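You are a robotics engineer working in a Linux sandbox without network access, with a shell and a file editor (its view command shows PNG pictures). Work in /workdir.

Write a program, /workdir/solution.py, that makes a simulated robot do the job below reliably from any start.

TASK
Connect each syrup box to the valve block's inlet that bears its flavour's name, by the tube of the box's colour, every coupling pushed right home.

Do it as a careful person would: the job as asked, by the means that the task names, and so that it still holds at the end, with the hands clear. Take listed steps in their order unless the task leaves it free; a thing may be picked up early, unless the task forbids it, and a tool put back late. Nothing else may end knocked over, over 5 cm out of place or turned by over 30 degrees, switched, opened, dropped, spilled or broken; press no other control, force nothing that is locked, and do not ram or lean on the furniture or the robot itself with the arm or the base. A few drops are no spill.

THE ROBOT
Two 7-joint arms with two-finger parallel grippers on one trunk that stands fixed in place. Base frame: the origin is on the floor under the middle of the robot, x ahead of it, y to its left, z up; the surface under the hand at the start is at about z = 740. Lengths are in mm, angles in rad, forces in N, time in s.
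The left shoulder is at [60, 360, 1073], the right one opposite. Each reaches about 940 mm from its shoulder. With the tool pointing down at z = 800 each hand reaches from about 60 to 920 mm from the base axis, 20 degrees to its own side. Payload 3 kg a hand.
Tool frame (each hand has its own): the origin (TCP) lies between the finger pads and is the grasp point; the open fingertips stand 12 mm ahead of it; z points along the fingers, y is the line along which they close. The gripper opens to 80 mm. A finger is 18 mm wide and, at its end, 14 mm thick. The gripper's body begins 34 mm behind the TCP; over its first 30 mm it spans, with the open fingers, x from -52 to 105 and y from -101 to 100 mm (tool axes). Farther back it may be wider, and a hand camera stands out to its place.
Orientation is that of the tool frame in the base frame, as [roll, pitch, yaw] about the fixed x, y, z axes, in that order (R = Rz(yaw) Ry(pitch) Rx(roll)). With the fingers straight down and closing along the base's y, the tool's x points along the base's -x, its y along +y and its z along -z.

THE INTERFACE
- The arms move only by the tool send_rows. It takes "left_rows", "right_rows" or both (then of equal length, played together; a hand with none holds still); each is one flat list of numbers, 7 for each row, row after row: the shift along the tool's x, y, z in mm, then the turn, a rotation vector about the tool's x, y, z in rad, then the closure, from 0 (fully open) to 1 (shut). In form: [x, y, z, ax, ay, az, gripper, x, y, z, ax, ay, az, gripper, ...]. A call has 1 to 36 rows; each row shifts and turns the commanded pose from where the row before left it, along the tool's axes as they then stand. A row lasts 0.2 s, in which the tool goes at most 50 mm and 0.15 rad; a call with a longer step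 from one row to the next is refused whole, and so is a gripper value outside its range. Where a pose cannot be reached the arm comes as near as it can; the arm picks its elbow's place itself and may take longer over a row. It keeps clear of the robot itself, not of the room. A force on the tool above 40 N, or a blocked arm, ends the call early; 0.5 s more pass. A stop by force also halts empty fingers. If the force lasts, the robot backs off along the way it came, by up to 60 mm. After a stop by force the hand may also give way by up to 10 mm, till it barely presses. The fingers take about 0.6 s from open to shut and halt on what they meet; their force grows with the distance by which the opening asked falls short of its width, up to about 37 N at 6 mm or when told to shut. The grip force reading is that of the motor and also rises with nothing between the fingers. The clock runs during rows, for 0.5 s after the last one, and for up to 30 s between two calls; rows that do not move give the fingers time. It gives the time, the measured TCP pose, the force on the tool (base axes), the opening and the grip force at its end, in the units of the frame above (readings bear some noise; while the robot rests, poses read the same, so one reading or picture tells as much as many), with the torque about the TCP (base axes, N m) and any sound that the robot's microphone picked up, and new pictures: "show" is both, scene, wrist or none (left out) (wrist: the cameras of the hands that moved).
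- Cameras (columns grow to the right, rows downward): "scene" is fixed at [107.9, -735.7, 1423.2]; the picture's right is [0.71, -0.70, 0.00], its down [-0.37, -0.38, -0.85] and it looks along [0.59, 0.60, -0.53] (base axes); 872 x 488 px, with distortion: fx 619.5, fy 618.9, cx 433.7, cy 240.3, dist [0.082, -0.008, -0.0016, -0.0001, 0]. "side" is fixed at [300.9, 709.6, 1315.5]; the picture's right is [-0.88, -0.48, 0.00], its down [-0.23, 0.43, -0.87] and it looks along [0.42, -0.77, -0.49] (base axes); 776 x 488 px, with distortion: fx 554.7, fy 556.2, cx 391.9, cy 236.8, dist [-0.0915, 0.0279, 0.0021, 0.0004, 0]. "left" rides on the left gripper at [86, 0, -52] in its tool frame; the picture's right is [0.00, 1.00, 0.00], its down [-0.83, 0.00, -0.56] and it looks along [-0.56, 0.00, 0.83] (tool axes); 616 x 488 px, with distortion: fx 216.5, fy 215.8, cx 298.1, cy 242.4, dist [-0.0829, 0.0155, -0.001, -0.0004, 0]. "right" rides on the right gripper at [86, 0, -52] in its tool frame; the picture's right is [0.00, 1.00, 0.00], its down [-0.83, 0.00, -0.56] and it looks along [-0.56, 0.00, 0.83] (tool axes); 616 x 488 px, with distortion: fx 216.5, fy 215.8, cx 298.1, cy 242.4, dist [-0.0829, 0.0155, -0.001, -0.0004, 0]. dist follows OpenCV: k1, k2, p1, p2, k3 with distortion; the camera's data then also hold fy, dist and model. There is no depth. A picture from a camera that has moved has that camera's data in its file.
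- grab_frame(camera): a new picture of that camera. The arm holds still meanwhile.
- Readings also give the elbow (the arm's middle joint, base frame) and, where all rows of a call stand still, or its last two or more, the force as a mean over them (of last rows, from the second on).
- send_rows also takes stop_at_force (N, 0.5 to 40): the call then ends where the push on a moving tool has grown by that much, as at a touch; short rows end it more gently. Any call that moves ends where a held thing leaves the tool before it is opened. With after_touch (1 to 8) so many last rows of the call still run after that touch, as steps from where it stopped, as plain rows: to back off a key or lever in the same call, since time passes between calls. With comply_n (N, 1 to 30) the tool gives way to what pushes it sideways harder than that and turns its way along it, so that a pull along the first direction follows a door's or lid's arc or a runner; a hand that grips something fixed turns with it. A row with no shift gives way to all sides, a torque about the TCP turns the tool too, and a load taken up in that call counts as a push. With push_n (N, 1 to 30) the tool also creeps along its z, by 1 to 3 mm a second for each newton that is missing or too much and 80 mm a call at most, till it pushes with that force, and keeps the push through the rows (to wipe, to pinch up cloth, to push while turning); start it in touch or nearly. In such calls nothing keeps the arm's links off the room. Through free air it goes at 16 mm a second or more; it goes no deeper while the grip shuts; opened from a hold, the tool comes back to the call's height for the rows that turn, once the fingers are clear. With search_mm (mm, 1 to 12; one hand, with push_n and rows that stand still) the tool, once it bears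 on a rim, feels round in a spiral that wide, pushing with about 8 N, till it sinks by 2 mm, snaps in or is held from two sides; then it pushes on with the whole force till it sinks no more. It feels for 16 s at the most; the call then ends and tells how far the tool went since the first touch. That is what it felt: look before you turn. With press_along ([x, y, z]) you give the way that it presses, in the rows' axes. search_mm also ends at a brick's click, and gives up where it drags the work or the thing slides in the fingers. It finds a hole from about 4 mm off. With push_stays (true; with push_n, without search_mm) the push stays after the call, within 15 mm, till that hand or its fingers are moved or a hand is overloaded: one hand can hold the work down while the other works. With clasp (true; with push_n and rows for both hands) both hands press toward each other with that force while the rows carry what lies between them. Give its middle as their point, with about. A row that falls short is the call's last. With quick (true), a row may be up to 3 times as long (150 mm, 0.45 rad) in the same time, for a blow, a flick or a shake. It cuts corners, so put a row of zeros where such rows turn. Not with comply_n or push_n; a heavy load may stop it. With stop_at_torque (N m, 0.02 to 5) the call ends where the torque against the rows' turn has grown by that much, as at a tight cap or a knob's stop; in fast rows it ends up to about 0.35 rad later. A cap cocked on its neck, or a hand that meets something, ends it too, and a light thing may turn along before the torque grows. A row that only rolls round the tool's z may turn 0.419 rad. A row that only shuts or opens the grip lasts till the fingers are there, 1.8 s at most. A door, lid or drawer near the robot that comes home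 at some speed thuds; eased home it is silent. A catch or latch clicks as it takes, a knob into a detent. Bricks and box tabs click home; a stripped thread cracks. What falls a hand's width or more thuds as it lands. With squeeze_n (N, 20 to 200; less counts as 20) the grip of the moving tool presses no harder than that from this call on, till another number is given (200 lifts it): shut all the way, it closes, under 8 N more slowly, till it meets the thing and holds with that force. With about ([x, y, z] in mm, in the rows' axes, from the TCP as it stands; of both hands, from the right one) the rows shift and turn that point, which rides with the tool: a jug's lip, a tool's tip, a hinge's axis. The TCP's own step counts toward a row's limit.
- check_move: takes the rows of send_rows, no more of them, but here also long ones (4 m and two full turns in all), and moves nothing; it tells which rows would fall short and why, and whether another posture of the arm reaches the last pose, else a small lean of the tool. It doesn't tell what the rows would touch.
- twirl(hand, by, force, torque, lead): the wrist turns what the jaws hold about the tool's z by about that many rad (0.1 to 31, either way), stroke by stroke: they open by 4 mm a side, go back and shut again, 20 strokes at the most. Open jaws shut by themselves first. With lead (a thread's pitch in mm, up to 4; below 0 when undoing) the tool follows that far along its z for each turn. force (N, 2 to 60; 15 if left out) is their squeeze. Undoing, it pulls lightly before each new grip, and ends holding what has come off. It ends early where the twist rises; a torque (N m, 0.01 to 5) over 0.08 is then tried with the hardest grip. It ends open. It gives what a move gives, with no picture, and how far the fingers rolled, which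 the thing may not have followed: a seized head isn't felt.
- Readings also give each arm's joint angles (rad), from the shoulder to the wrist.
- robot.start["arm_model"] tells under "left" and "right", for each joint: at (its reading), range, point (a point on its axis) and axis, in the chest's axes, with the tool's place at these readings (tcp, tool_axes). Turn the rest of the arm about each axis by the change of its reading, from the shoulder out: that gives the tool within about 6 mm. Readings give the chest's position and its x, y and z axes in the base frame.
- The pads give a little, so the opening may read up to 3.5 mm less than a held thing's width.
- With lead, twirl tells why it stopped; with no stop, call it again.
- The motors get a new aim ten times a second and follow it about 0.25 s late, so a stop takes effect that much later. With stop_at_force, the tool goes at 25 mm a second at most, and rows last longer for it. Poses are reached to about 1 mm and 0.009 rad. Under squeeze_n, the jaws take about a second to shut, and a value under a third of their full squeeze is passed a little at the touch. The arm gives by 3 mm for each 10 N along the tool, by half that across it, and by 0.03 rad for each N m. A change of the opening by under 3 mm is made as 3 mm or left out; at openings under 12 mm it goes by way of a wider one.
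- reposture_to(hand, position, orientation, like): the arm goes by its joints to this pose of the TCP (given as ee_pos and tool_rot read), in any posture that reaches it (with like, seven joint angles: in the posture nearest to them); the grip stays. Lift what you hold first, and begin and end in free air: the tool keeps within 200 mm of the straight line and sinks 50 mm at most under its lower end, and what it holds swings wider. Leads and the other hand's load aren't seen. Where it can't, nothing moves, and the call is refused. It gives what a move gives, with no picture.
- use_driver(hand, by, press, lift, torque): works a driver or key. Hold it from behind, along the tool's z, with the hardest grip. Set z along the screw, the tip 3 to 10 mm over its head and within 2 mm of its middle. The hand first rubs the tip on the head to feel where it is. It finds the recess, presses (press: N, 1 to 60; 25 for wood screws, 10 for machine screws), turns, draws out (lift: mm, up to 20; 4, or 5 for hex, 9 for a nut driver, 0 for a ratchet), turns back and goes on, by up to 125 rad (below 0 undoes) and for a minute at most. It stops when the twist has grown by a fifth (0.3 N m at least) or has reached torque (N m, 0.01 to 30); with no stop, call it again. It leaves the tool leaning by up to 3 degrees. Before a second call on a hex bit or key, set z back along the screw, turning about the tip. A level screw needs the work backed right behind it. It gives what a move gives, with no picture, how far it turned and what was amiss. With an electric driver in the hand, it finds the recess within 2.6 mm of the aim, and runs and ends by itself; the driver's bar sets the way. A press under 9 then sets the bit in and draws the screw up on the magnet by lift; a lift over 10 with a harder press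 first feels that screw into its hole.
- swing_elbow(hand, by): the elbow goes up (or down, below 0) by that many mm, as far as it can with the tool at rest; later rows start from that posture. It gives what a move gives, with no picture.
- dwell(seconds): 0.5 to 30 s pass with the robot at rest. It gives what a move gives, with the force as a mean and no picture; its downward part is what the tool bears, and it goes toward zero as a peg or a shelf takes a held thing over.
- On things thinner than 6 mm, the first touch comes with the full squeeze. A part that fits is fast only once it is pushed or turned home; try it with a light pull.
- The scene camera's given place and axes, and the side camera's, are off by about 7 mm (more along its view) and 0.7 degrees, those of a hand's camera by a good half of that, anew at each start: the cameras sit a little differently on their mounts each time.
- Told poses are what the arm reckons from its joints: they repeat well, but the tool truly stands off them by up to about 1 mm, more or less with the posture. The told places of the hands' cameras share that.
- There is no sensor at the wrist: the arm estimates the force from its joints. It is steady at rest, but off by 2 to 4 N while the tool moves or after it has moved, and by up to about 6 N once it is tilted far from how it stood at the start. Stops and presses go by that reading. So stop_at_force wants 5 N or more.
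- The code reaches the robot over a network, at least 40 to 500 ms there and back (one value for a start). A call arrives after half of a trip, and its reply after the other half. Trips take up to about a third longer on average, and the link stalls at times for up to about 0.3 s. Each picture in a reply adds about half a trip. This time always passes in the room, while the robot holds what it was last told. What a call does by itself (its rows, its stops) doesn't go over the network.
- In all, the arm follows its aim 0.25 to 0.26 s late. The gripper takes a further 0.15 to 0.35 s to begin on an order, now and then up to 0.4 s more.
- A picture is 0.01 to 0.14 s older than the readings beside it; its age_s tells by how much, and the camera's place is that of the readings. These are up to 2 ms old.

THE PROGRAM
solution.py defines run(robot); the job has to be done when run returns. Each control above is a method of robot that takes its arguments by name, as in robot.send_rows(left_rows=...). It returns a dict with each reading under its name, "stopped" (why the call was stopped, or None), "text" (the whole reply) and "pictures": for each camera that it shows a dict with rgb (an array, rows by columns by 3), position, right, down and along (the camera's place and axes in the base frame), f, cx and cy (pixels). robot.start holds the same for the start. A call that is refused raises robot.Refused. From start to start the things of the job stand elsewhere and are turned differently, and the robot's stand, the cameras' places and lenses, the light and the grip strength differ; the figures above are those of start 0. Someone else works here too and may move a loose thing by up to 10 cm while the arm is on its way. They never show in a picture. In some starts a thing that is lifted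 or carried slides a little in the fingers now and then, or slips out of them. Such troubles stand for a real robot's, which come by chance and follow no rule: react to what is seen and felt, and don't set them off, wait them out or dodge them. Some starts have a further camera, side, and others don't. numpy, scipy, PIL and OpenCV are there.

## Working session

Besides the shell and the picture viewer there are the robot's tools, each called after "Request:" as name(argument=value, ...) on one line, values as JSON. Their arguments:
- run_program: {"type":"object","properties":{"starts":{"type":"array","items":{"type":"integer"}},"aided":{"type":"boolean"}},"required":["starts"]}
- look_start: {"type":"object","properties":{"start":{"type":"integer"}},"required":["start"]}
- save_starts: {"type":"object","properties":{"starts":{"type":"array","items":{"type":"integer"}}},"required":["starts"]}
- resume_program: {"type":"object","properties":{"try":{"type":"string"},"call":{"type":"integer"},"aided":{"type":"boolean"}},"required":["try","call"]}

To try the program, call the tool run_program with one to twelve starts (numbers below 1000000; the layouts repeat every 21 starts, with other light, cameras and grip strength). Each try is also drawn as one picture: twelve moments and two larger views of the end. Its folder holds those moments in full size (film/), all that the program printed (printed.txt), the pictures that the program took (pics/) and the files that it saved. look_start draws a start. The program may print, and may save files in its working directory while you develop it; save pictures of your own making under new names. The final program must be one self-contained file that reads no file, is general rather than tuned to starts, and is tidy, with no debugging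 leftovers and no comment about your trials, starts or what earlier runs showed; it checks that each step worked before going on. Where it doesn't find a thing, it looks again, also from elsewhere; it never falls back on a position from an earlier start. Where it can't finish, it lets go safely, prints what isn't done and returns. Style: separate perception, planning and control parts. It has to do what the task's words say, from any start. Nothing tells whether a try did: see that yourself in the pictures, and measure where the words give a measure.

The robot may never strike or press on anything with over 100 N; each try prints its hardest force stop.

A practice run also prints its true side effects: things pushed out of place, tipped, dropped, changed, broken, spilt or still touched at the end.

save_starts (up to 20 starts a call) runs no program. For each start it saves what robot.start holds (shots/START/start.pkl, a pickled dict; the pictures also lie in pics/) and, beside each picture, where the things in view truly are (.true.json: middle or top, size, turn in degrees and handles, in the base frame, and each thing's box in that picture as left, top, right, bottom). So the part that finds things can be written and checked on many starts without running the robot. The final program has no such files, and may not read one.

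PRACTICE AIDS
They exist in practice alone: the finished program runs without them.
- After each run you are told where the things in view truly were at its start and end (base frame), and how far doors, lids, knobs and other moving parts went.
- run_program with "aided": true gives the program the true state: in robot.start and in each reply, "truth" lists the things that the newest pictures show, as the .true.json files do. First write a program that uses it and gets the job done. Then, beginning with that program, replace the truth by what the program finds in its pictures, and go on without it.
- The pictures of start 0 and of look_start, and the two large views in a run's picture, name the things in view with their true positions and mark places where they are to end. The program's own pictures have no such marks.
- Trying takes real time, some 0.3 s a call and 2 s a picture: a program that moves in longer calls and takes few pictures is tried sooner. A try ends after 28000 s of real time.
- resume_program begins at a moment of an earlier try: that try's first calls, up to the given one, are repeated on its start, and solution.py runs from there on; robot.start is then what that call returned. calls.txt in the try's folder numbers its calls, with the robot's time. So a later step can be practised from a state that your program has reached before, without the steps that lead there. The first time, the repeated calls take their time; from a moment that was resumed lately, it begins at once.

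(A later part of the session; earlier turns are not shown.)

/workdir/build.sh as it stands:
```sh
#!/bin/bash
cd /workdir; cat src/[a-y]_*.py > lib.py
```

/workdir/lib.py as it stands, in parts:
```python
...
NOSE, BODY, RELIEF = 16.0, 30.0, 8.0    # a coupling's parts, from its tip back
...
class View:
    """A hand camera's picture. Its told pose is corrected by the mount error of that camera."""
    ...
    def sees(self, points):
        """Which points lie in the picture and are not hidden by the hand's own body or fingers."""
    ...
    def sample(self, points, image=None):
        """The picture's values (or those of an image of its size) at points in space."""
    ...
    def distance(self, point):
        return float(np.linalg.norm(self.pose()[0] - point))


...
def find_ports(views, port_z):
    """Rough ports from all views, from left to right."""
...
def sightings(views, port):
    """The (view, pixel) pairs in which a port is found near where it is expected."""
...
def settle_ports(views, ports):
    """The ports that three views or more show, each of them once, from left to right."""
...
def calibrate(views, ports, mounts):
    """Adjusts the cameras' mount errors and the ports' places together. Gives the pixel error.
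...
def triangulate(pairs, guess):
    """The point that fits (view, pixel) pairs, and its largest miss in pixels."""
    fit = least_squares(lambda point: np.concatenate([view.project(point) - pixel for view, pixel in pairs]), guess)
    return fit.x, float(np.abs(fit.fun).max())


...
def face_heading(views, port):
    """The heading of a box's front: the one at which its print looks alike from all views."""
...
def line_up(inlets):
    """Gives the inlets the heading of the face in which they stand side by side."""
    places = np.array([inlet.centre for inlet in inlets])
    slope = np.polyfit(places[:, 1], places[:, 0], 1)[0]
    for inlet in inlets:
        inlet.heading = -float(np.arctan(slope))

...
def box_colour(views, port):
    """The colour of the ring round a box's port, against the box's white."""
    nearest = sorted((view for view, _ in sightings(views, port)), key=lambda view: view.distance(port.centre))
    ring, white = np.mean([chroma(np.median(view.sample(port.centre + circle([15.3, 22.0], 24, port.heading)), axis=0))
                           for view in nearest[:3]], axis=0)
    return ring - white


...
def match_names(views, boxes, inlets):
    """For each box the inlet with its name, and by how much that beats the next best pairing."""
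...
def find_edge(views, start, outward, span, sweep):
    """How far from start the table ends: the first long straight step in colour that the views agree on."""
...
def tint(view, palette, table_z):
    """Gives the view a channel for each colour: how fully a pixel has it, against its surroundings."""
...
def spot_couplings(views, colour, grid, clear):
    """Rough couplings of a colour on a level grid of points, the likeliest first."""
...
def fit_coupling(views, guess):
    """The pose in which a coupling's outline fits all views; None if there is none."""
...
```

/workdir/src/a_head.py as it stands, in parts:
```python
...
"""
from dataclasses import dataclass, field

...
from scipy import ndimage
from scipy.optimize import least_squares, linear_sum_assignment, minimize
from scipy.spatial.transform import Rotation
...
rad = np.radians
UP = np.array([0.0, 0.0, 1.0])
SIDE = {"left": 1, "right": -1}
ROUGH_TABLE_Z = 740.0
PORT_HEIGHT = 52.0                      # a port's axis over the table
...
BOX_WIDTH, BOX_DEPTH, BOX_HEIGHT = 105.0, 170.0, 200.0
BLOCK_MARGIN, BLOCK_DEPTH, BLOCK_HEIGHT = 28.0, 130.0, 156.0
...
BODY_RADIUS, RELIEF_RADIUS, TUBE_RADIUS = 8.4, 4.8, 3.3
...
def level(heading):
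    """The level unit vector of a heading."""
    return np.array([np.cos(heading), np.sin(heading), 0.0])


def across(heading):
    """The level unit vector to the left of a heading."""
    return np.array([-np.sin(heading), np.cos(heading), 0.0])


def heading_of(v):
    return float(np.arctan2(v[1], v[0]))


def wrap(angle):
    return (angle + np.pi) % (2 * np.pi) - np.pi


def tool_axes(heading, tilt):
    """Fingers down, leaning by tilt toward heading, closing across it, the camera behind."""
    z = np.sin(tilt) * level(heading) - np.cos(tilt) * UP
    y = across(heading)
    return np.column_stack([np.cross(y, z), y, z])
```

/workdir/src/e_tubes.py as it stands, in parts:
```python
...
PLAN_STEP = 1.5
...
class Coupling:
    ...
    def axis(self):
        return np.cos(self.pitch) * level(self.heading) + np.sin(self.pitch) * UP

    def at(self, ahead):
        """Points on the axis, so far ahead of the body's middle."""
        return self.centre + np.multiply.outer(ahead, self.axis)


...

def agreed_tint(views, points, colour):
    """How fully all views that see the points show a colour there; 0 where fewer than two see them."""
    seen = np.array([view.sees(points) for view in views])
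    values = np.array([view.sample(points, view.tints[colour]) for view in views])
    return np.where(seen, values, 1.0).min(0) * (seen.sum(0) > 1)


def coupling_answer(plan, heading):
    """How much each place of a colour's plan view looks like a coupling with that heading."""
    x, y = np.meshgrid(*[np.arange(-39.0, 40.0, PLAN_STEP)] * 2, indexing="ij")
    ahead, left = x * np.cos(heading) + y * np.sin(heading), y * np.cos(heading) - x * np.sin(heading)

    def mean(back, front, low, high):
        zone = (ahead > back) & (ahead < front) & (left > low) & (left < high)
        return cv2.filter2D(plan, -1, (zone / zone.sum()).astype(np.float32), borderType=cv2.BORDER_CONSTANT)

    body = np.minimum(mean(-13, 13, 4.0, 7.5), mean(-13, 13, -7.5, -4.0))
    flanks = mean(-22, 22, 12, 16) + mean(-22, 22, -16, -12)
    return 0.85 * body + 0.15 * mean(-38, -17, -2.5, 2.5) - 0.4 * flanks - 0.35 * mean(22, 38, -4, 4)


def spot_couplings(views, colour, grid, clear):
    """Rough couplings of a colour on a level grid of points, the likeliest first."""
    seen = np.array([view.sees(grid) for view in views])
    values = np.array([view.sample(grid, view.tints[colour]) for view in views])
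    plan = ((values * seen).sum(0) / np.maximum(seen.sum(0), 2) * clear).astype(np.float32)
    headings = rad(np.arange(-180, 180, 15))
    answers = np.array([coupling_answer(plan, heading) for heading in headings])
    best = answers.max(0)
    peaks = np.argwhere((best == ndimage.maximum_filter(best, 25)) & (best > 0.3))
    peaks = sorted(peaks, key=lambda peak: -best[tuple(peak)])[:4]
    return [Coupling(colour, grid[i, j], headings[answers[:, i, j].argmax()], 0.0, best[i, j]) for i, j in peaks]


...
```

```bash
cd /workdir && python3 - <<'EOF'
s=open('src/e_tubes.py').read()
s=s.replace("headings[answers[:, i, j].argmax()], 0.0, best[i, j])","headings[answers[:, i, j].argmax()])").replace("(best > 0.3)","(best > 0.45)")
a=s.index("def agreed_tint"); b=s.index("def coupling_answer")
s=s[:a]+'''def occupied(views, points, colours, strict):
    """Which points hold a tube of one of the colours, by all views that see them.

    Unless strict, a view that shows another tube there counts as blocked, not as a denial.
    """
    seen = np.array([view.sees(points) for view in views])
    tints = np.array([[view.sample(points, channel) > 0.4 for channel in view.tints] for view in views])
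    shown = tints[:, colours] & seen[:, None]
    denied = ~(tints[:, colours] if strict else tints.any(1, keepdims=True)) & seen[:, None]
    return (shown.any(0) & ~denied.any(0)).any(0) & (seen.sum(0) > 1)


'''+s[b:]
open('src/e_tubes.py','w').write(s)
EOF
cat > src/f_scene.py <<'EOF'

# ---------------------------------------------------------------------------------------------
# Planning: what is known of the work place, and the room that the hand needs in it
# ---------------------------------------------------------------------------------------------

def block_of_points(xs, ys, zs, step=14.0):
    axes = [np.linspace(*span, int(np.ptp(span) / step) + 2) for span in (xs, ys, zs)]
    return np.stack(np.meshgrid(*axes), -1).reshape(-1, 3)


HAND = np.concatenate([block_of_points((-9, 9), (-28, 28), (-34, 12)),          # fingers
                       block_of_points((-33, 33), (-102, 102), (-110, -34)),    # body
                       block_of_points((-52, -33), (-40, 40), (-110, -46)),     # plug on its far side
                       block_of_points((33, 108), (-40, 40), (-100, -46)),      # camera
                       block_of_points((-52, 52), (-52, 52), (-290, -110), 30)])


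@dataclass(eq=False)
class Tube:
    colour: int
    box: Port
    inlet: Port
    ends: list = field(default_factory=list)    # where its loose couplings were seen or left

    @property
    def side(self):
        """1 where its box is to the left of its inlet, -1 where to the right."""
        return 1 if self.box.centre[1] > self.inlet.centre[1] else -1

    @property
    def open_ports(self):
        return [port for port in (self.box, self.inlet) if not port.plugged]


@dataclass
class Scene:
    boxes: list
    inlets: list
    table_z: float
    edges: tuple = None         # the table's front x, left y and right y
    palette: np.ndarray = None
    tubes: list = None

    @property
    def middle(self):
        return np.mean([inlet.centre for inlet in self.inlets], axis=0)

    @property
    def face_x(self):
        return min(port.centre[0] for port in self.boxes + self.inlets)

    def solids(self):
        """Boxes, block and plugged couplings as (front middle, heading, depth, width, bottom, top)."""
        span = np.linalg.norm(self.inlets[0].centre - self.inlets[-1].centre)
        solids = [(box.centre, box.heading, BOX_DEPTH, BOX_WIDTH, -PORT_HEIGHT, BOX_HEIGHT - PORT_HEIGHT)
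                  for box in self.boxes]
        solids.append((self.middle, self.inlets[0].heading, BLOCK_DEPTH, span + 2 * BLOCK_MARGIN,
                       -PORT_HEIGHT, BLOCK_HEIGHT - PORT_HEIGHT))
        return solids + [(port.centre - 44 * port.way_in, port.heading, 44.0, 26.0, -PORT_HEIGHT, 12.0)
                         for port in self.boxes + self.inlets if port.plugged]

    def clearance(self, points):
        """How far each point is from the nearest solid; below 0 inside one."""
        nearest = np.inf
        for front, heading, depth, width, bottom, top in self.solids():
            local = (points - front) @ np.column_stack([level(heading), across(heading), UP])
            outside = np.abs(local - [depth / 2, 0, (bottom + top) / 2]) - [depth / 2, width / 2, (top - bottom) / 2]
            nearest = np.minimum(nearest, np.linalg.norm(np.maximum(outside, 0), axis=-1)
                                 + np.minimum(outside.max(-1), 0))
        return nearest

    def room(self, pose):
        """How far the hand is from the nearest solid in a pose."""
        return float(self.clearance(pose[0] + HAND @ pose[1].T).min())

    def inside_edges(self, points):
        """How far points are from the table's nearest edge."""
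        front, left, right = self.edges
        return np.minimum(points[..., 0] - front, np.minimum(left - points[..., 1], points[..., 1] - right))

    def plan_grid(self, y_range, height, step=PLAN_STEP):
        xs, ys = np.arange(self.edges[0] - 90, self.face_x + 60, step), np.arange(*y_range, step)
        return np.stack([*np.meshgrid(xs, ys, indexing="ij"), np.full((len(xs), len(ys)), self.table_z + height)], -1)


def between(start, goal, step=40.0, turn=0.12):
    """Poses on the straight way from one pose to another, without the first."""
    spin = Rotation.from_matrix(start[1].T @ goal[1]).as_rotvec()
    count = int(max(1, np.ceil(np.linalg.norm(goal[0] - start[0]) / step), np.ceil(np.linalg.norm(spin) / turn)))
    return [(start[0] + share * (goal[0] - start[0]), start[1] @ Rotation.from_rotvec(share * spin).as_matrix())
            for share in np.arange(1, count + 1) / count]


def raised(pose, height):
    """The pose, straight above itself at no less than a height."""
    return np.array([*pose[0][:2], max(pose[0][2], height)]), pose[1]


def shifted(pose, shift):
    return pose[0] + shift, pose[1]


def route(scene, start, goal, height=95.0):
    """Way points from one pose to another: over the tubes, clear of the solids, turning by way of heading 0."""
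    first, last = (raised(pose, scene.table_z + height) for pose in (start, goal))
    headings = [heading_of(pose[1][:, 1]) - np.pi / 2 for pose in (start, goal)]
    least = min(8.0, scene.room(start) - 1, scene.room(goal) - 1)
    for back in (np.inf, -70.0, -120.0, -170.0, -220.0):
        near, far = ((np.array([min(pose[0][0], scene.face_x + back), *pose[0][1:]]), pose[1]) for pose in (first, last))
        halfway = [((near[0] + far[0]) / 2, tool_axes(np.mean(wrap(np.array(headings))), rad(15)))]
        way = [first, near] + halfway * bool(np.ptp(wrap(np.array(headings))) > 2.6) + [far, last, goal]
        if all(scene.room(pose) > least for a, b in zip([start] + way, way) for pose in between(a, b, 25.0)):
            break
    return way


def look_pose(eye, target):
    """The tool's pose that has its camera at eye, looking toward the row with target in the picture."""
    tilt = np.clip(np.arctan2(target[0] - eye[0], eye[2] - target[2]) - rad(31), rad(-10), rad(35))
    axes = tool_axes(0.0, tilt)
    return np.asarray(eye, float) - axes @ CAMERA_PLACE, axes


def first_looks(side):
    """Poses over the height of the boxes from which to find the row."""
    return [(np.array([670.0, side * y, ROUGH_TABLE_Z + 235]), tool_axes(0.0, rad(28))) for y in (340, 100)]


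def survey_looks(ports, side):
    """Poses for one hand that face its half of the row, varied enough to calibrate its camera."""
    middle = np.median([port.centre for port in ports if not port.on_box] or [ports[0].centre], axis=0)
    outer = max(side * (port.centre[1] - middle[1]) for port in ports)
    x, z = min(port.centre[0] for port in ports), middle[2]
    looks = ((35, 0, 95, 20, 80), (15, 40, 125, 100, 100), (-10, 0, 95, 60, 180), (30, 0, 105, outer / 2, 130),
             (0, 75, 165, outer - 130, 70), (-10, 0, 95, outer - 60, 180), (30, -30, 110, outer - 40, 100),
             (30, 0, 100, outer + 15, 140))
    return [(np.array([x - back, side * max(side * middle[1] + out, -20), z + up]), tool_axes(side * rad(turn), rad(tilt)))
            for tilt, turn, back, out, up in looks]


def close_looks(scene, point):
    """Three poses that see a point on the table from places in a triangle."""
    x = min(point[0] - 20, scene.face_x - 150)
    eyes = ((x, point[1] + 65, 195), (x - 95, point[1], 165), (x, point[1] - 65, 195))
    return [look_pose(np.array(eye) + scene.table_z * UP, point) for eye in eyes]
EOF
cat > src/g_grasps.py <<'EOF'

# ---------------------------------------------------------------------------------------------
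# Planning: how to get at a coupling
# ---------------------------------------------------------------------------------------------

PLUG_TILT = rad(30)
GRIP_BACK, GRIP_OVER = 11.0, 8.5    # the TCP behind the middle of the held body, and over its axis
GRIP_OPENING = 25.0


@dataclass
class Sight:
    """A coupling from close by, with what lies round it."""
    coupling: Coupling
    views: list
    others: list

    def crowded(self, scene, points, strict=False):
        colours = [colour for colour in range(len(scene.palette)) if colour != self.coupling.colour]
        return occupied(self.views, points, colours, strict)

    def gap_to_couplings(self, points):
        """How far points are, seen from above, from the sides of the other couplings."""
        axes = np.array([other.at(np.arange(-19.0, 30.0, 6.0)) for other in self.others]).reshape(-1, 3)
        return np.linalg.norm(points[..., None, :2] - axes[:, :2], axis=-1).min(-1, initial=1e3) - BODY_RADIUS


def plug_grasp(coupling):
    """The grasp from which a coupling can be pushed home."""
    axes = tool_axes(coupling.heading, PLUG_TILT + coupling.pitch)
    return coupling.at(-GRIP_BACK) + GRIP_OVER * np.cross(coupling.axis, across(coupling.heading)), axes


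def top_grasp(coupling, flipped, shallow):
    """A grasp from straight above; a shallow one keeps the fingertips over tubes that lie alongside."""
    return coupling.centre + (11.0 if shallow else 6.0) * UP, tool_axes(coupling.heading + np.pi * flipped, 0.0)


def footprint(coupling, ahead, aside, height=0.0):
    """Points round a coupling: a span along it, a span to its left, a height over its axis."""
    local = block_of_points(ahead, aside, (height, height), 2.5)[::2]
    return coupling.centre + local @ np.array([level(coupling.heading), across(coupling.heading), UP])


def under_fingers(coupling, ahead, height=0.0):
    reach = GRIP_OPENING / 2 + 15
    return np.concatenate([footprint(coupling, ahead, aside, height) for aside in ((-reach, -9), (9, reach))])


def under_camera(coupling):
    return footprint(coupling, (-135, -90), (-32, 32))


def fingers_hindered(scene, sight, ahead):
    """Whether tubes lie where the fingers go, and whether higher things do."""
    coupling = sight.coupling
    low = sight.crowded(scene, under_fingers(coupling, ahead, -4.5)).sum() > 3
    high = any(sight.crowded(scene, under_fingers(coupling, ahead, height), strict=True).sum() > 5
               for height in (12.0, 22.0, 32.0))
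    return low, high or sight.gap_to_couplings(under_fingers(coupling, ahead)).min() < 0


def can_grasp_to_plug(scene, sight):
    coupling = sight.coupling
    return (coupling.pitch < rad(3) and scene.room(plug_grasp(coupling)) > 3
            and not any(fingers_hindered(scene, sight, (-24, 8)))
            and sight.gap_to_couplings(under_camera(coupling)).min() > 0)


def top_grasps(scene, sight):
    """The ways to take a coupling from above, as (flipped, shallow), the likeliest first."""
    low, high = fingers_hindered(scene, sight, (-11, 11))
    flips = sorted((False, True), key=lambda flipped: abs(wrap(sight.coupling.heading + np.pi * flipped)) + 0.6 * flipped)
    return [(flipped, low) for flipped in flips
            if not high and scene.room(top_grasp(sight.coupling, flipped, low)) > 3]


def free_places(scene, sight, side, allowed):
    """Where to lay a coupling so that it can be grasped to plug, the best first.

    side is the way along the row that its nose is to point; allowed says which centres will do.
    """
    start = sight.coupling
    grid = scene.plan_grid((start.centre[1] - 330, start.centre[1] + 330), TUBE_RADIUS, 3.0)
    gaps = 3.0 * ndimage.distance_transform_edt(~sight.crowded(scene, grid))

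    def gap(points):
        index = np.clip(np.rint((points[:, :2] - grid[0, 0, :2]) / 3).astype(int), 0, np.array(gaps.shape) - 1)
        return gaps[index[:, 0], index[:, 1]].min()

    rated = []
    for centre in grid[::4, ::5].reshape(-1, 3) + (8.0 - TUBE_RADIUS) * UP:
        shift = centre - start.centre
        if scene.inside_edges(centre) < 35 or centre[0] > scene.face_x - 110 or not allowed(centre):
            continue
        heading = side * np.pi / 2 - side * np.clip(shift[0] / 250, -0.3, 0.3)
        place = Coupling(start.colour, centre, heading)
        margin = min(gap(footprint(place, (-26, 26), (-28, 28))), sight.gap_to_couplings(under_camera(place)[::5]).min())
        cost = (0.6 * abs(shift[0]) + max(0.3 * side * shift[1], -2.0 * side * shift[1]) + 12 * max(16 - margin, 0)
                + 1.5 * max(70 - scene.inside_edges(centre), 0) + 25 * (gap(footprint(place, (-135, -30), (-6, 6))) < 5))
        rated.append((cost, len(rated), place))
    return (place for _, _, place in sorted(rated) if scene.room(plug_grasp(place)) > 14)


def rake_pose(point, tilt):
    """The shut fingers, leaning toward the row, with their lowest corner at a point."""
    axes = tool_axes(0.0, tilt)
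    return point - axes @ np.array([9.0 * np.sign(tilt), 0.0, 12.0]), axes


def plan_rake(scene, sight, goal_x):
    """Where to hook a coupling's tube, at what tilt, and how far to draw it from the row; None if nowhere."""
    coupling = sight.coupling
    grid = scene.plan_grid((coupling.centre[1] - 240, coupling.centre[1] + 240), TUBE_RADIUS)
    own = occupied(sight.views, grid, [coupling.colour], strict=True) & (scene.clearance(grid) > 0)
    rated = []
    for column in range(6, grid.shape[1] - 6, 5):
        behind = (coupling.centre - grid[0, column]) @ (np.sign(np.sin(coupling.heading)) * across(0.0))
        strip = own[:, column - 6:column + 7] & (np.abs(grid[:, column, :1] - coupling.centre[0]) < 15 + behind / 2)
        if behind < 38 or strip.any(0).mean() < 0.7:
            continue
        far_side = grid[np.flatnonzero(strip.any(1))[-1], column]
        for beyond, tilt in product((5.0, 1.5, -1.5), rad([10, 20, 26, 30, 33])):
            corner = np.array([far_side[0] + beyond, far_side[1], scene.table_z + 1.6])
            if scene.room(rake_pose(corner, tilt)) > 1.0:
                probe = Coupling(coupling.colour, corner + 1.7 * UP, 0.0)
                camera = footprint(probe, (-125, -80), (-32, 32))
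                cost = (behind + 8 * (5 - beyond) + 60 * tilt
                        + 40 * sight.crowded(scene, footprint(probe, (-1, 6), (-14, 14))).any()
                        + 300 * (sight.gap_to_couplings(footprint(probe, (-8, 14), (-14, 14))).min() < 0)
                        + 200 * (tilt > rad(26) and sight.gap_to_couplings(camera).min() < 0)
                        + 80 * (tilt > rad(31) and sight.crowded(scene, camera).any()))
                rated.append((cost, len(rated), corner, tilt, min(corner[0] - goal_x, 110.0)))
                break
    return min(rated)[2:] if rated else None
EOF
cat > src/h_arm.py <<'EOF'

# ---------------------------------------------------------------------------------------------
# Control: one arm
# ---------------------------------------------------------------------------------------------

class Mishap(Exception):
    """A step did not work; the job looks again and goes on from what it finds."""


class Arm:
    def __init__(self, robot, hand, mounts):
        self.robot, self.hand, self.mounts = robot, hand, mounts
        self.side, self.reply, self.closure = SIDE[hand], robot.start, 1.0
        self.holding = None

    def reading(self, name):
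        return np.asarray(self.reply[f"{self.hand}_{name}"], float)

    @property
    def pose(self):
        return self.reading("ee_pos"), Rotation.from_euler("xyz", self.reading("tool_rot")).as_matrix()

    @property
    def force(self):
        return self.reading("ft_force")

    @property
    def width(self):
        return float(self.reading("gripper_width"))

    def rows(self, way, step, turn):
        rows, here = [], self.pose
        for goal in way:
            if np.linalg.norm(goal[0] - here[0]) < 0.01 and np.allclose(goal[1], here[1], atol=1e-4):
                continue
            for pose in between(here, goal, step, turn):
                rows.append([*here[1].T @ (pose[0] - here[0]),
                             *Rotation.from_matrix(here[1].T @ pose[1]).as_rotvec(), self.closure])
                here = pose
        return rows

    def send(self, rows, show="none", **options):
        """Plays rows, in as many calls as they need. Gives why they were stopped, or None."""
        for first in range(0, len(rows), 36):
            flat = [float(value) for row in rows[first:first + 36] for value in row]
            self.reply = self.robot.send_rows(**{f"{self.hand}_rows": flat}, **options,
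                                              show=show if first + 36 >= len(rows) else "none")
            if self.reply["stopped"]:
                break
        return self.reply["stopped"]

    def still(self, count):
        return [[0.0] * 6 + [self.closure]] * count

    def move(self, way, step=40.0, turn=0.12, rest=0, **options):
        return self.send(self.rows(way, step, turn) + self.still(rest) or self.still(1), **options)

    def travel(self, way, step=40.0, turn=0.12, **options):
        """A move through free air, which has to end where it should with what it holds."""
        stopped = self.move(way, step, turn, **options)
        if self.holding is not None and self.width < 10:
            raise Mishap("the coupling slipped out of the fingers")
        if stopped:
            raise Mishap(f"the {self.hand} arm was stopped: {stopped}")
        if np.linalg.norm(self.pose[0] - way[-1][0]) > 25:
            raise Mishap(f"the {self.hand} arm fell short")

    def settle(self, pose, tolerance=0.4):
        for _ in range(3):
            if np.linalg.norm(self.pose[0] - pose[0]) > tolerance or not np.allclose(self.pose[1], pose[1], atol=0.004):
                self.travel([pose], rest=1)

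    def reaches(self, way):
        rows = self.rows(way, 2000.0, 1.5)
        reply = self.robot.check_move(**{f"{self.hand}_rows": [float(value) for row in rows for value in row]})
        return "short" not in reply["text"]

    def set_opening(self, opening):
        self.closure = 1 - opening / 80
        self.send(self.still(1))

    def view(self):
        picture = self.reply["pictures"].get(self.hand) or self.robot.grab_frame(camera=self.hand)["pictures"][self.hand]
        return View(picture, self.hand, self.mounts, self.width)

    def look(self, way, step=45.0):
        self.travel(way, step, 0.14, rest=1, show="wrist")
        return self.view()
EOF
sed -i 's/^from dataclasses import dataclass, field/from dataclasses import dataclass, field\nfrom itertools import product/; s/, minimize$//' src/a_head.py
sed -i 's/^SIDE = .*/&\nCAMERA_PLACE = np.array([86.0, 0.0, -52.0])   # in the tool frame/' src/a_head.py
grep -n "CAMERA_PLACE\|import" src/a_head.py
```

```text
6:from dataclasses import dataclass, field
7:from itertools import product
9:import cv2
10:import numpy as np
11:from scipy import ndimage
12:from scipy.optimize import least_squares, linear_sum_assignment
13:from scipy.spatial.transform import Rotation
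22:CAMERA_PLACE = np.array([86.0, 0.0, -52.0])   # in the tool frame
```

```bash
cd /workdir && cat > src/i_eyes.py <<'EOF'

# ---------------------------------------------------------------------------------------------
# Control: moving about and looking
# ---------------------------------------------------------------------------------------------

class Crew:
    """Both arms, and what they have seen. One arm works at a time while the other is parked."""

    def __init__(self, robot):
        self.mounts = {hand: np.zeros(6) for hand in SIDE}
        self.arms = {side: Arm(robot, hand, self.mounts) for hand, side in SIDE.items()}
        self.scene = None

    def way_to(self, arm, pose, height=95.0):
        return route(self.scene, arm.pose, pose, height) if self.scene else [raised(arm.pose, pose[0][2]), pose]

    def park(self, arm):
        pose = np.array([500.0, arm.side * 480.0, ROUGH_TABLE_Z + 340]), tool_axes(0.0, 0.0)
        if np.linalg.norm(arm.pose[0] - pose[0]) > 15:
            arm.closure = 1.0
            arm.travel(self.way_to(arm, pose, 230.0), 48.0, 0.14)

    def call_on(self, side):
        self.park(self.arms[-side])
        return self.arms[side]

    def look(self, arm, pose):
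        return tint(arm.look(self.way_to(arm, pose)), self.scene.palette, self.scene.table_z)

    def survey(self):
        """Finds the boxes, the inlets and which belongs to which, and calibrates the hands' cameras."""
        port_z, views = ROUGH_TABLE_Z + PORT_HEIGHT, []
        for side in (-1, 1):
            arm = self.call_on(side)
            views += [arm.look([pose]) for pose in first_looks(side)]
        for offset in ((0, 0, 0), (-25, 30, 15), (-50, -30, -10)):
            ports = find_ports(views, port_z)
            for side in (1, -1):
                arm = self.call_on(side)
                poses = survey_looks(ports, side) if ports else first_looks(side)
                views += [arm.look([shifted(pose, offset)]) for pose in poses]
            self.scene = read_scene(views, port_z, self.mounts)
            if self.scene:
                return self.note_ends([tint(view, self.scene.palette, self.scene.table_z) for view in views])
        raise Mishap("the boxes and their inlets were not made out")

    def note_ends(self, views):
        for tube in self.scene.tubes:
            tube.ends = loose_couplings(self.scene, views, tube.colour, self.scene.edges[:0:-1])[:len(tube.open_ports)]

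    def scan(self):
        """Looks the whole table over for loose couplings."""
        views, (_, left, right) = [], self.scene.edges
        for side, edge in ((1, left), (-1, right)):
            arm = self.call_on(side)
            for i, y in enumerate(np.linspace(edge - side * 70, -side * 30, 5)):
                eye = np.array([self.scene.face_x - 170 - 100 * (i % 2), y, self.scene.table_z + 210])
                views.append(self.look(arm, look_pose(eye, [self.scene.face_x - 150, y, self.scene.table_z])))
        self.note_ends(views)

    def inspect(self, arm, end):
        """A close look at the coupling that was at or near a place; None if there is none."""
        for _ in range(2):
            poses = close_looks(self.scene, end.centre)
            poses = poses if arm.pose[0][1] > end.centre[1] else poses[::-1]
            views = [self.look(arm, pose) for pose in poses]
            span = end.centre[1] + np.array([-230, 230])
            found = loose_couplings(self.scene, views, end.colour, span)
            if not found:
                return None
            coupling = min(found, key=lambda other: np.linalg.norm(other.centre - end.centre))
            if abs(coupling.centre[1] - end.centre[1]) < 70:
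                break
            end = coupling
        grid = self.scene.plan_grid(span, 8.0)
        others = [other for colour in range(len(self.scene.palette))
                  for other in spot_couplings(views, colour, grid, self.scene.clearance(grid) > 0)
                  if np.linalg.norm(other.centre - coupling.centre) > 12 or colour != coupling.colour]
        return Sight(coupling, views, others)
EOF
cat >> src/f_scene.py <<'EOF'


def read_scene(views, port_z, mounts):
    """The scene that the views show; None unless every box has its inlet beyond doubt."""
    ports = find_ports(views, port_z)
    for _ in range(2):
        if len(ports) < 4:
            return None
        calibrate(views, ports, mounts)
        ports = settle_ports(views, ports)
        boxes, inlets = ([port for port in ports if port.on_box == kind] for kind in (True, False))
        if len(boxes) != len(inlets) or len(inlets) < 2:
            return None
        line_up(inlets)
        for box in boxes:
            box.heading = face_heading(views, box)
    error = calibrate(views, ports, mounts)
    scene = Scene(boxes, inlets, np.mean([port.centre[2] for port in ports]) - PORT_HEIGHT)
    partners, margin = match_names(views, boxes, inlets)
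    foot = scene.middle - PORT_HEIGHT * UP
    reaches = [find_edge(views, foot, -level(0.0), (120, 450), (-300, 300)),
               find_edge(views, foot, across(0.0), (boxes[0].centre[1] - foot[1] + 60, 900), (30, 200)),
               find_edge(views, foot, -across(0.0), (foot[1] - boxes[-1].centre[1] + 60, 900), (-200, -30))]
    if error > 0.2 or margin < 0.15 or None in reaches:
        return None
    scene.edges = foot[0] - reaches[0], foot[1] + reaches[1], foot[1] - reaches[2]
    scene.palette = np.array([box_colour(views, box) for box in boxes])
    scene.tubes = [Tube(colour, box, inlet) for colour, (box, inlet) in enumerate(zip(boxes, partners))]
    return scene


def loose_couplings(scene, views, colour, y_range):
    """The couplings of a colour that are not plugged in, the best fitting first."""
    found = []
    for height in (8.0, 30.0, -20.0, -55.0):
        grid = scene.plan_grid(y_range, height)
        shaped = [view for view in views if view.pose()[0][2] > scene.table_z + 110]
        for guess in spot_couplings(shaped, colour, grid, scene.clearance(grid + (8.0 - height) * UP) > 0):
            nearest = sorted((view for view in shaped if view.sees(guess.centre)), key=lambda view: view.distance(guess.centre))
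            coupling = fit_coupling(nearest[:4], guess)
            if (coupling and coupling.misfit < 0.21
                    and all(np.linalg.norm(coupling.centre - port.centre) > 30 for port in scene.boxes + scene.inlets)
                    and all(np.linalg.norm(coupling.centre - other.centre) > 14 for other in found)):
                found.append(rested(scene, coupling))
        if found:
            break
    return sorted(found, key=lambda coupling: coupling.misfit)


def rested(scene, coupling):
    """A coupling found about at the table's height lies flat on it."""
    if coupling.centre[2] < scene.table_z + 10.0 and scene.inside_edges(coupling.centre) > 0:
        coupling.centre[2], coupling.pitch = scene.table_z + 8.0, 0.0
    return coupling
EOF
cat > src/j_hands.py <<'EOF'

# ---------------------------------------------------------------------------------------------
# Control: handling couplings
# ---------------------------------------------------------------------------------------------

class Fitter(Crew):
    def grip(self, arm, sight, grasp_of):
        """Takes the coupling by the grasp that grasp_of makes of it, after a last look from just above."""
        arm.closure = 1 - GRIP_OPENING / 80
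        view = self.look(arm, shifted(grasp_of(sight.coupling), 65 * UP))
        coupling = fit_coupling(sight.views + [view], sight.coupling)
        alone = coupling and fit_coupling([view, view], coupling)
        if not alone or alone.misfit > 0.25 or np.linalg.norm(coupling.centre - sight.coupling.centre) > 5:
            raise Mishap("the coupling is no longer where it was")
        coupling = rested(self.scene, coupling)
        pose = grasp_of(coupling)
        arm.travel([shifted(pose, 22 * UP)], 20.0, rest=1)
        arm.settle(shifted(pose, 22 * UP), 0.8)
        arm.move([pose], 4.0, stop_at_force=9.0)
        if arm.pose[0][2] > pose[0][2] + 2.5:
            raise Mishap("the hand came down on something")
        arm.set_opening(0.0)
        if not 12.5 < arm.width < 17.3:
            raise Mishap(f"the fingers closed to {arm.width:.0f} mm, not on the coupling alone")
        position, axes = arm.pose
        arm.holding = (axes.T @ (coupling.at(BODY / 2 + NOSE) - position)) * [1, 0, 1]

    def let_go(self, arm):
        arm.holding = None
        arm.set_opening(GRIP_OPENING)
        arm.travel([shifted(arm.pose, 25 * UP)], 8.0)

    def put_down(self, arm, pose):
        arm.travel([shifted(arm.pose, 40 * UP)], 12.0)
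        arm.travel([shifted(pose, 40 * UP)], 22.0)
        arm.move([shifted(pose, 0.5 * UP)], 5.0, stop_at_force=8.0)
        self.let_go(arm)

    def rake(self, arm, corner, tilt, stroke):
        """Hooks a tube with the shut fingers and draws it away from the row."""
        arm.closure = 1.0
        pose = rake_pose(corner, tilt)
        arm.travel(self.way_to(arm, shifted(pose, [-3, 0, 24])), rest=1)
        arm.settle(shifted(pose, 20 * UP), 0.8)
        arm.move([pose], 4.0, stop_at_force=8.0)
        corner = corner + (arm.pose[0] - pose[0])
        low = np.array([*corner[:2], self.scene.table_z + 2.2])
        way = [rake_pose(low - [back, 0, 0], min(tilt, rad(lean))) for back, lean in ((6, 33), (20, 24), (max(stroke, 24), 14))]
        arm.move(way, 9.0, 0.05)
        arm.travel([shifted(arm.pose, [5, 0, 0]), shifted(arm.pose, [5, 0, 30])], 10.0)

    def free(self, arm, sight, side, allowed):
        """One step toward a coupling that can be grasped to plug. Gives where it is then expected."""
        coupling = sight.coupling
        place = next(free_places(self.scene, sight, side, allowed), None)
        for flipped, shallow in top_grasps(self.scene, sight) if place else ():
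            grasp = top_grasp(coupling, flipped, shallow)
            if arm.reaches(self.way_to(arm, grasp) + [top_grasp(place, flipped, shallow)]):
                print(f"  moving it to {place.centre[:2].round()}")
                self.grip(arm, sight, lambda found: top_grasp(found, flipped, shallow))
                self.put_down(arm, top_grasp(place, flipped, shallow))
                return place
        goal_x = min(self.scene.face_x - 118, coupling.centre[0] - 30)
        plan = plan_rake(self.scene, sight, goal_x)
        if plan is None:
            raise Mishap("there is no way to get at the coupling")
        print(f"  raking its tube from {plan[0][:2].round()}")
        self.rake(arm, *plan)
        return Coupling(coupling.colour, np.array([goal_x, *coupling.centre[1:]]), coupling.heading)

    def fetch(self, arm, tube, end, side, allowed=lambda centre: True, take=True):
        """Brings a loose end to an allowed place where it can be grasped to plug, and takes it."""
        for _ in range(7):
            sight = self.inspect(arm, end)
            if sight is None:
                raise Mishap("the coupling is not where it was expected")
            tube.ends = [sight.coupling if other is end else other for other in tube.ends]
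            end = sight.coupling
            print(f"  coupling at {end.centre.round(1)}, heading {np.degrees(end.heading):.0f}")
            if allowed(end.centre) and can_grasp_to_plug(self.scene, sight) and arm.reaches(self.way_to(arm, plug_grasp(end))):
                if take:
                    self.grip(arm, sight, plug_grasp)
                return
            moved = self.free(arm, sight, side, allowed)
            tube.ends = [moved if other is end else other for other in tube.ends]
            end = moved
        raise Mishap("the coupling could not be freed")

    def lift_out(self, arm, side):
        """Draws the held tube out lengthwise from under all else, till it hangs free."""
        position, z = arm.pose[0], self.scene.table_z
        x, y = self.scene.face_x - 160, side * min(side * position[1] + 170, 680)
        outward = tool_axes(side * np.pi / 2, PLUG_TILT)
        arm.travel([shifted(arm.pose, 25 * UP)], 10.0)
        arm.travel([(np.array([x, y, z + 130]), outward), (np.array([x, y, z + 600]), outward)], 22.0)

    def lay_out(self, arm, side, port):
        """Sets the hanging end down on the given side of a port, and lays the tube toward the port."""
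        z, x = self.scene.table_z, self.scene.face_x - 160
        inward = tool_axes(-side * np.pi / 2, PLUG_TILT)
        top = np.array([x, port.centre[1] + side * 330, z + 600])
        arm.travel([((arm.pose[0] + top) / 2, tool_axes(0.0, PLUG_TILT)), (top, inward)], 20.0, 0.08, rest=5)
        arm.travel([(top - 110 * UP, inward), (np.array([x, port.centre[1] + side * 70, z + 150]), inward)], 18.0)

    def locate(self, arm, port):
        """Measures a port again from either side of it, past the held tube."""
        axes = tool_axes(port.heading, PLUG_TILT)
        nearer = np.sign((arm.pose[0] - port.centre) @ across(port.heading))
        views = []
        for offset in (55 * nearer, -55 * nearer):
            place = port.centre - 95 * port.way_in + offset * across(port.heading) + 80 * UP
            place[1] = arm.side * max(arm.side * place[1], -165)
            views.append(arm.look(self.way_to(arm, (place, axes), 130.0), 25.0))
        pairs = sightings(views, port)
        if len(pairs) < 2:
            raise Mishap("the port is not where it was")
        centre, miss = triangulate(pairs, port.centre)
        print(f"  port off by {(centre - port.centre).round(1)}, {miss:.2f} px")
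        port.centre = centre

    def plug(self, arm, port):
        """Feels the held coupling into a port, pushes it till it snaps, and tries it with a light pull."""
        self.locate(arm, port)
        axes = tool_axes(port.heading, PLUG_TILT)

        def pose(depth):
            return port.centre + depth * port.way_in - axes @ arm.holding, axes

        def depth():
            return float((arm.pose[0] - pose(0)[0]) @ port.way_in)

        def nudge(shift, rest=2):
            arm.send([[*axes.T @ shift, 0, 0, 0, 1.0]] + arm.still(rest))
            print(f"   d {depth():.1f} off {(arm.pose[0] - pose(depth())[0]).round(1)} F {(arm.force - free).round(1)} {'snap' in arm.reply['text']}")

        arm.look([shifted(pose(-40), 25 * UP), pose(-30)], 20.0)
        arm.travel([pose(-7)], 8.0, rest=1)
        arm.settle(pose(-7))
        free = arm.force
        arm.send(arm.still(3), push_n=8.0, search_mm=4.0, press_along=[float(v) for v in axes.T @ port.way_in])
        print('   search', [l for l in arm.reply['text'].split('\n') if not l.startswith(('left', 'right', 'time', 'chest'))])
        nudge(np.zeros(3))
        if depth() < 7.5:
            arm.travel([pose(-20)], 8.0)
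            raise Mishap("the coupling did not find the hole")
        for push in (4.0, 4.0, 3.0, 3.0, 3.0):
            load = arm.force - free
            aside = load - (load @ port.way_in) * port.way_in
            nudge(push * port.way_in + 0.12 * aside)
            if "snap" in arm.reply["text"]:
                break
        nudge(-(3.0 - 0.35 * (arm.force - free) @ port.way_in) * port.way_in)
        if (arm.force - free) @ port.way_in < 2.5:
            arm.travel([pose(-20)], 8.0)
            raise Mishap("the coupling did not hold")
        nudge(2.5 * port.way_in, 0)
        port.plugged = True
        self.let_go(arm)
EOF
cat > src/k_job.py <<'EOF'

# ---------------------------------------------------------------------------------------------
# The job
# ---------------------------------------------------------------------------------------------

class Job(Fitter):
    def outer_end(self, tube):
        return max(tube.ends, key=lambda end: tube.side * end.centre[1])

    def expect_tail(self, tube, port, side):
        centre = np.array([self.scene.face_x - 150, port.centre[1] + side * 420, self.scene.table_z + 8])
        tube.ends = [Coupling(tube.colour, centre, side * np.pi / 2)]

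    def plug_first(self, tube, direct):
        arm = self.call_on(tube.side)
        self.fetch(arm, tube, self.outer_end(tube), tube.side)
        if direct:
            arm.travel([shifted(arm.pose, 30 * UP)], 10.0)
            self.plug(arm, tube.box)
            self.expect_tail(tube, tube.box, -tube.side)
        else:
            self.lift_out(arm, tube.side)
            self.lay_out(arm, tube.side, tube.inlet)
            self.plug(arm, tube.inlet)
            self.expect_tail(tube, tube.inlet, tube.side)

    def plug_second(self, tube):
        port = tube.open_ports[0]
        side = tube.side if port is tube.box else -tube.side
        anchor = tube.inlet if port is tube.box else tube.box
        arm = self.call_on(side)
        self.fetch(arm, tube, tube.ends[0], side, lambda centre: np.linalg.norm(centre - anchor.centre) < 475)
        arm.travel([shifted(arm.pose, 30 * UP)], 10.0)
        self.plug(arm, port)
        tube.ends = []
EOF
./build.sh; cat > dev.py <<'EOF'
import sys,os,pickle,time,traceback,builtins
sys.path.insert(0,'/workdir')
import lib
from lib import *
np.set_printoptions(precision=1,suppress=True,linewidth=200)
class Spy:
    def __init__(s,robot,n=0): s._r=robot; s.n=n; s.start=robot.start; s.t=robot.start['time']; s.Refused=robot.Refused; s.last=robot.start
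    def __getattr__(s,k):
        f=getattr(s._r,k)
        def g(*a,**kw):
            s.n+=1; r=f(*a,**kw)
            if 'time' in r and k!='check_move': s.t=r['time']; s.last=r
            if r.get('stopped') and not kw.get('stop_at_force') and not kw.get('search_mm'): print('   STOP',s.n,r['stopped'])
            return r
        return g
def begin(robot,state=None):
    n=0
    if state: st=pickle.load(open(state,'rb')); n=st['n']
    spy=Spy(robot,n); job=Job(spy)
    if state:
        job.mounts.update(st['mounts']); job.scene=st['scene']
        for k,a in job.arms.items(): a.holding,a.closure=st['arms'][k]
    lib.print=lambda *a: builtins.print(f'[{spy.n} {spy.t:.0f}s]',*a,flush=True)
    def save():
        pickle.dump(dict(n=spy.n,mounts=job.mounts,scene=job.scene,arms={k:(a.holding,a.closure) for k,a in job.arms.items()}),open(f'state{spy.n}.pkl','wb')); lib.print('saved')
    return spy,job,save
def truth(spy,word):
    T=spy.grab_frame(camera='scene').get('truth',[])
    print('    T',[t['centre'] for t in T if word in t['name'] and 'coupling' in t['name']])
EOF
cat > solution.py <<'EOF'
import sys; sys.path.insert(0,'/workdir')
from dev import *
def run(robot):
    spy,job,save=begin(robot)
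    job.survey(); sc=job.scene; save()
    print([ (p.centre,round(np.degrees(p.heading),1)) for p in sc.boxes],sc.middle,sc.edges,sc.table_z,sc.palette.round(2).tolist())
    for t in sc.tubes: print(t.colour,sc.inlets.index(t.inlet),[(e.centre,round(np.degrees(e.heading))) for e in t.ends])
    g=sc.tubes[2]
    job.plug_first(g,True); save()
    job.plug_second(g); save()
    for c in (3,):
        job.plug_first(sc.tubes[c],False); save()
        job.plug_second(sc.tubes[c]); save()
EOF
python3 -c "import lib"
```

```text
(no output)
```

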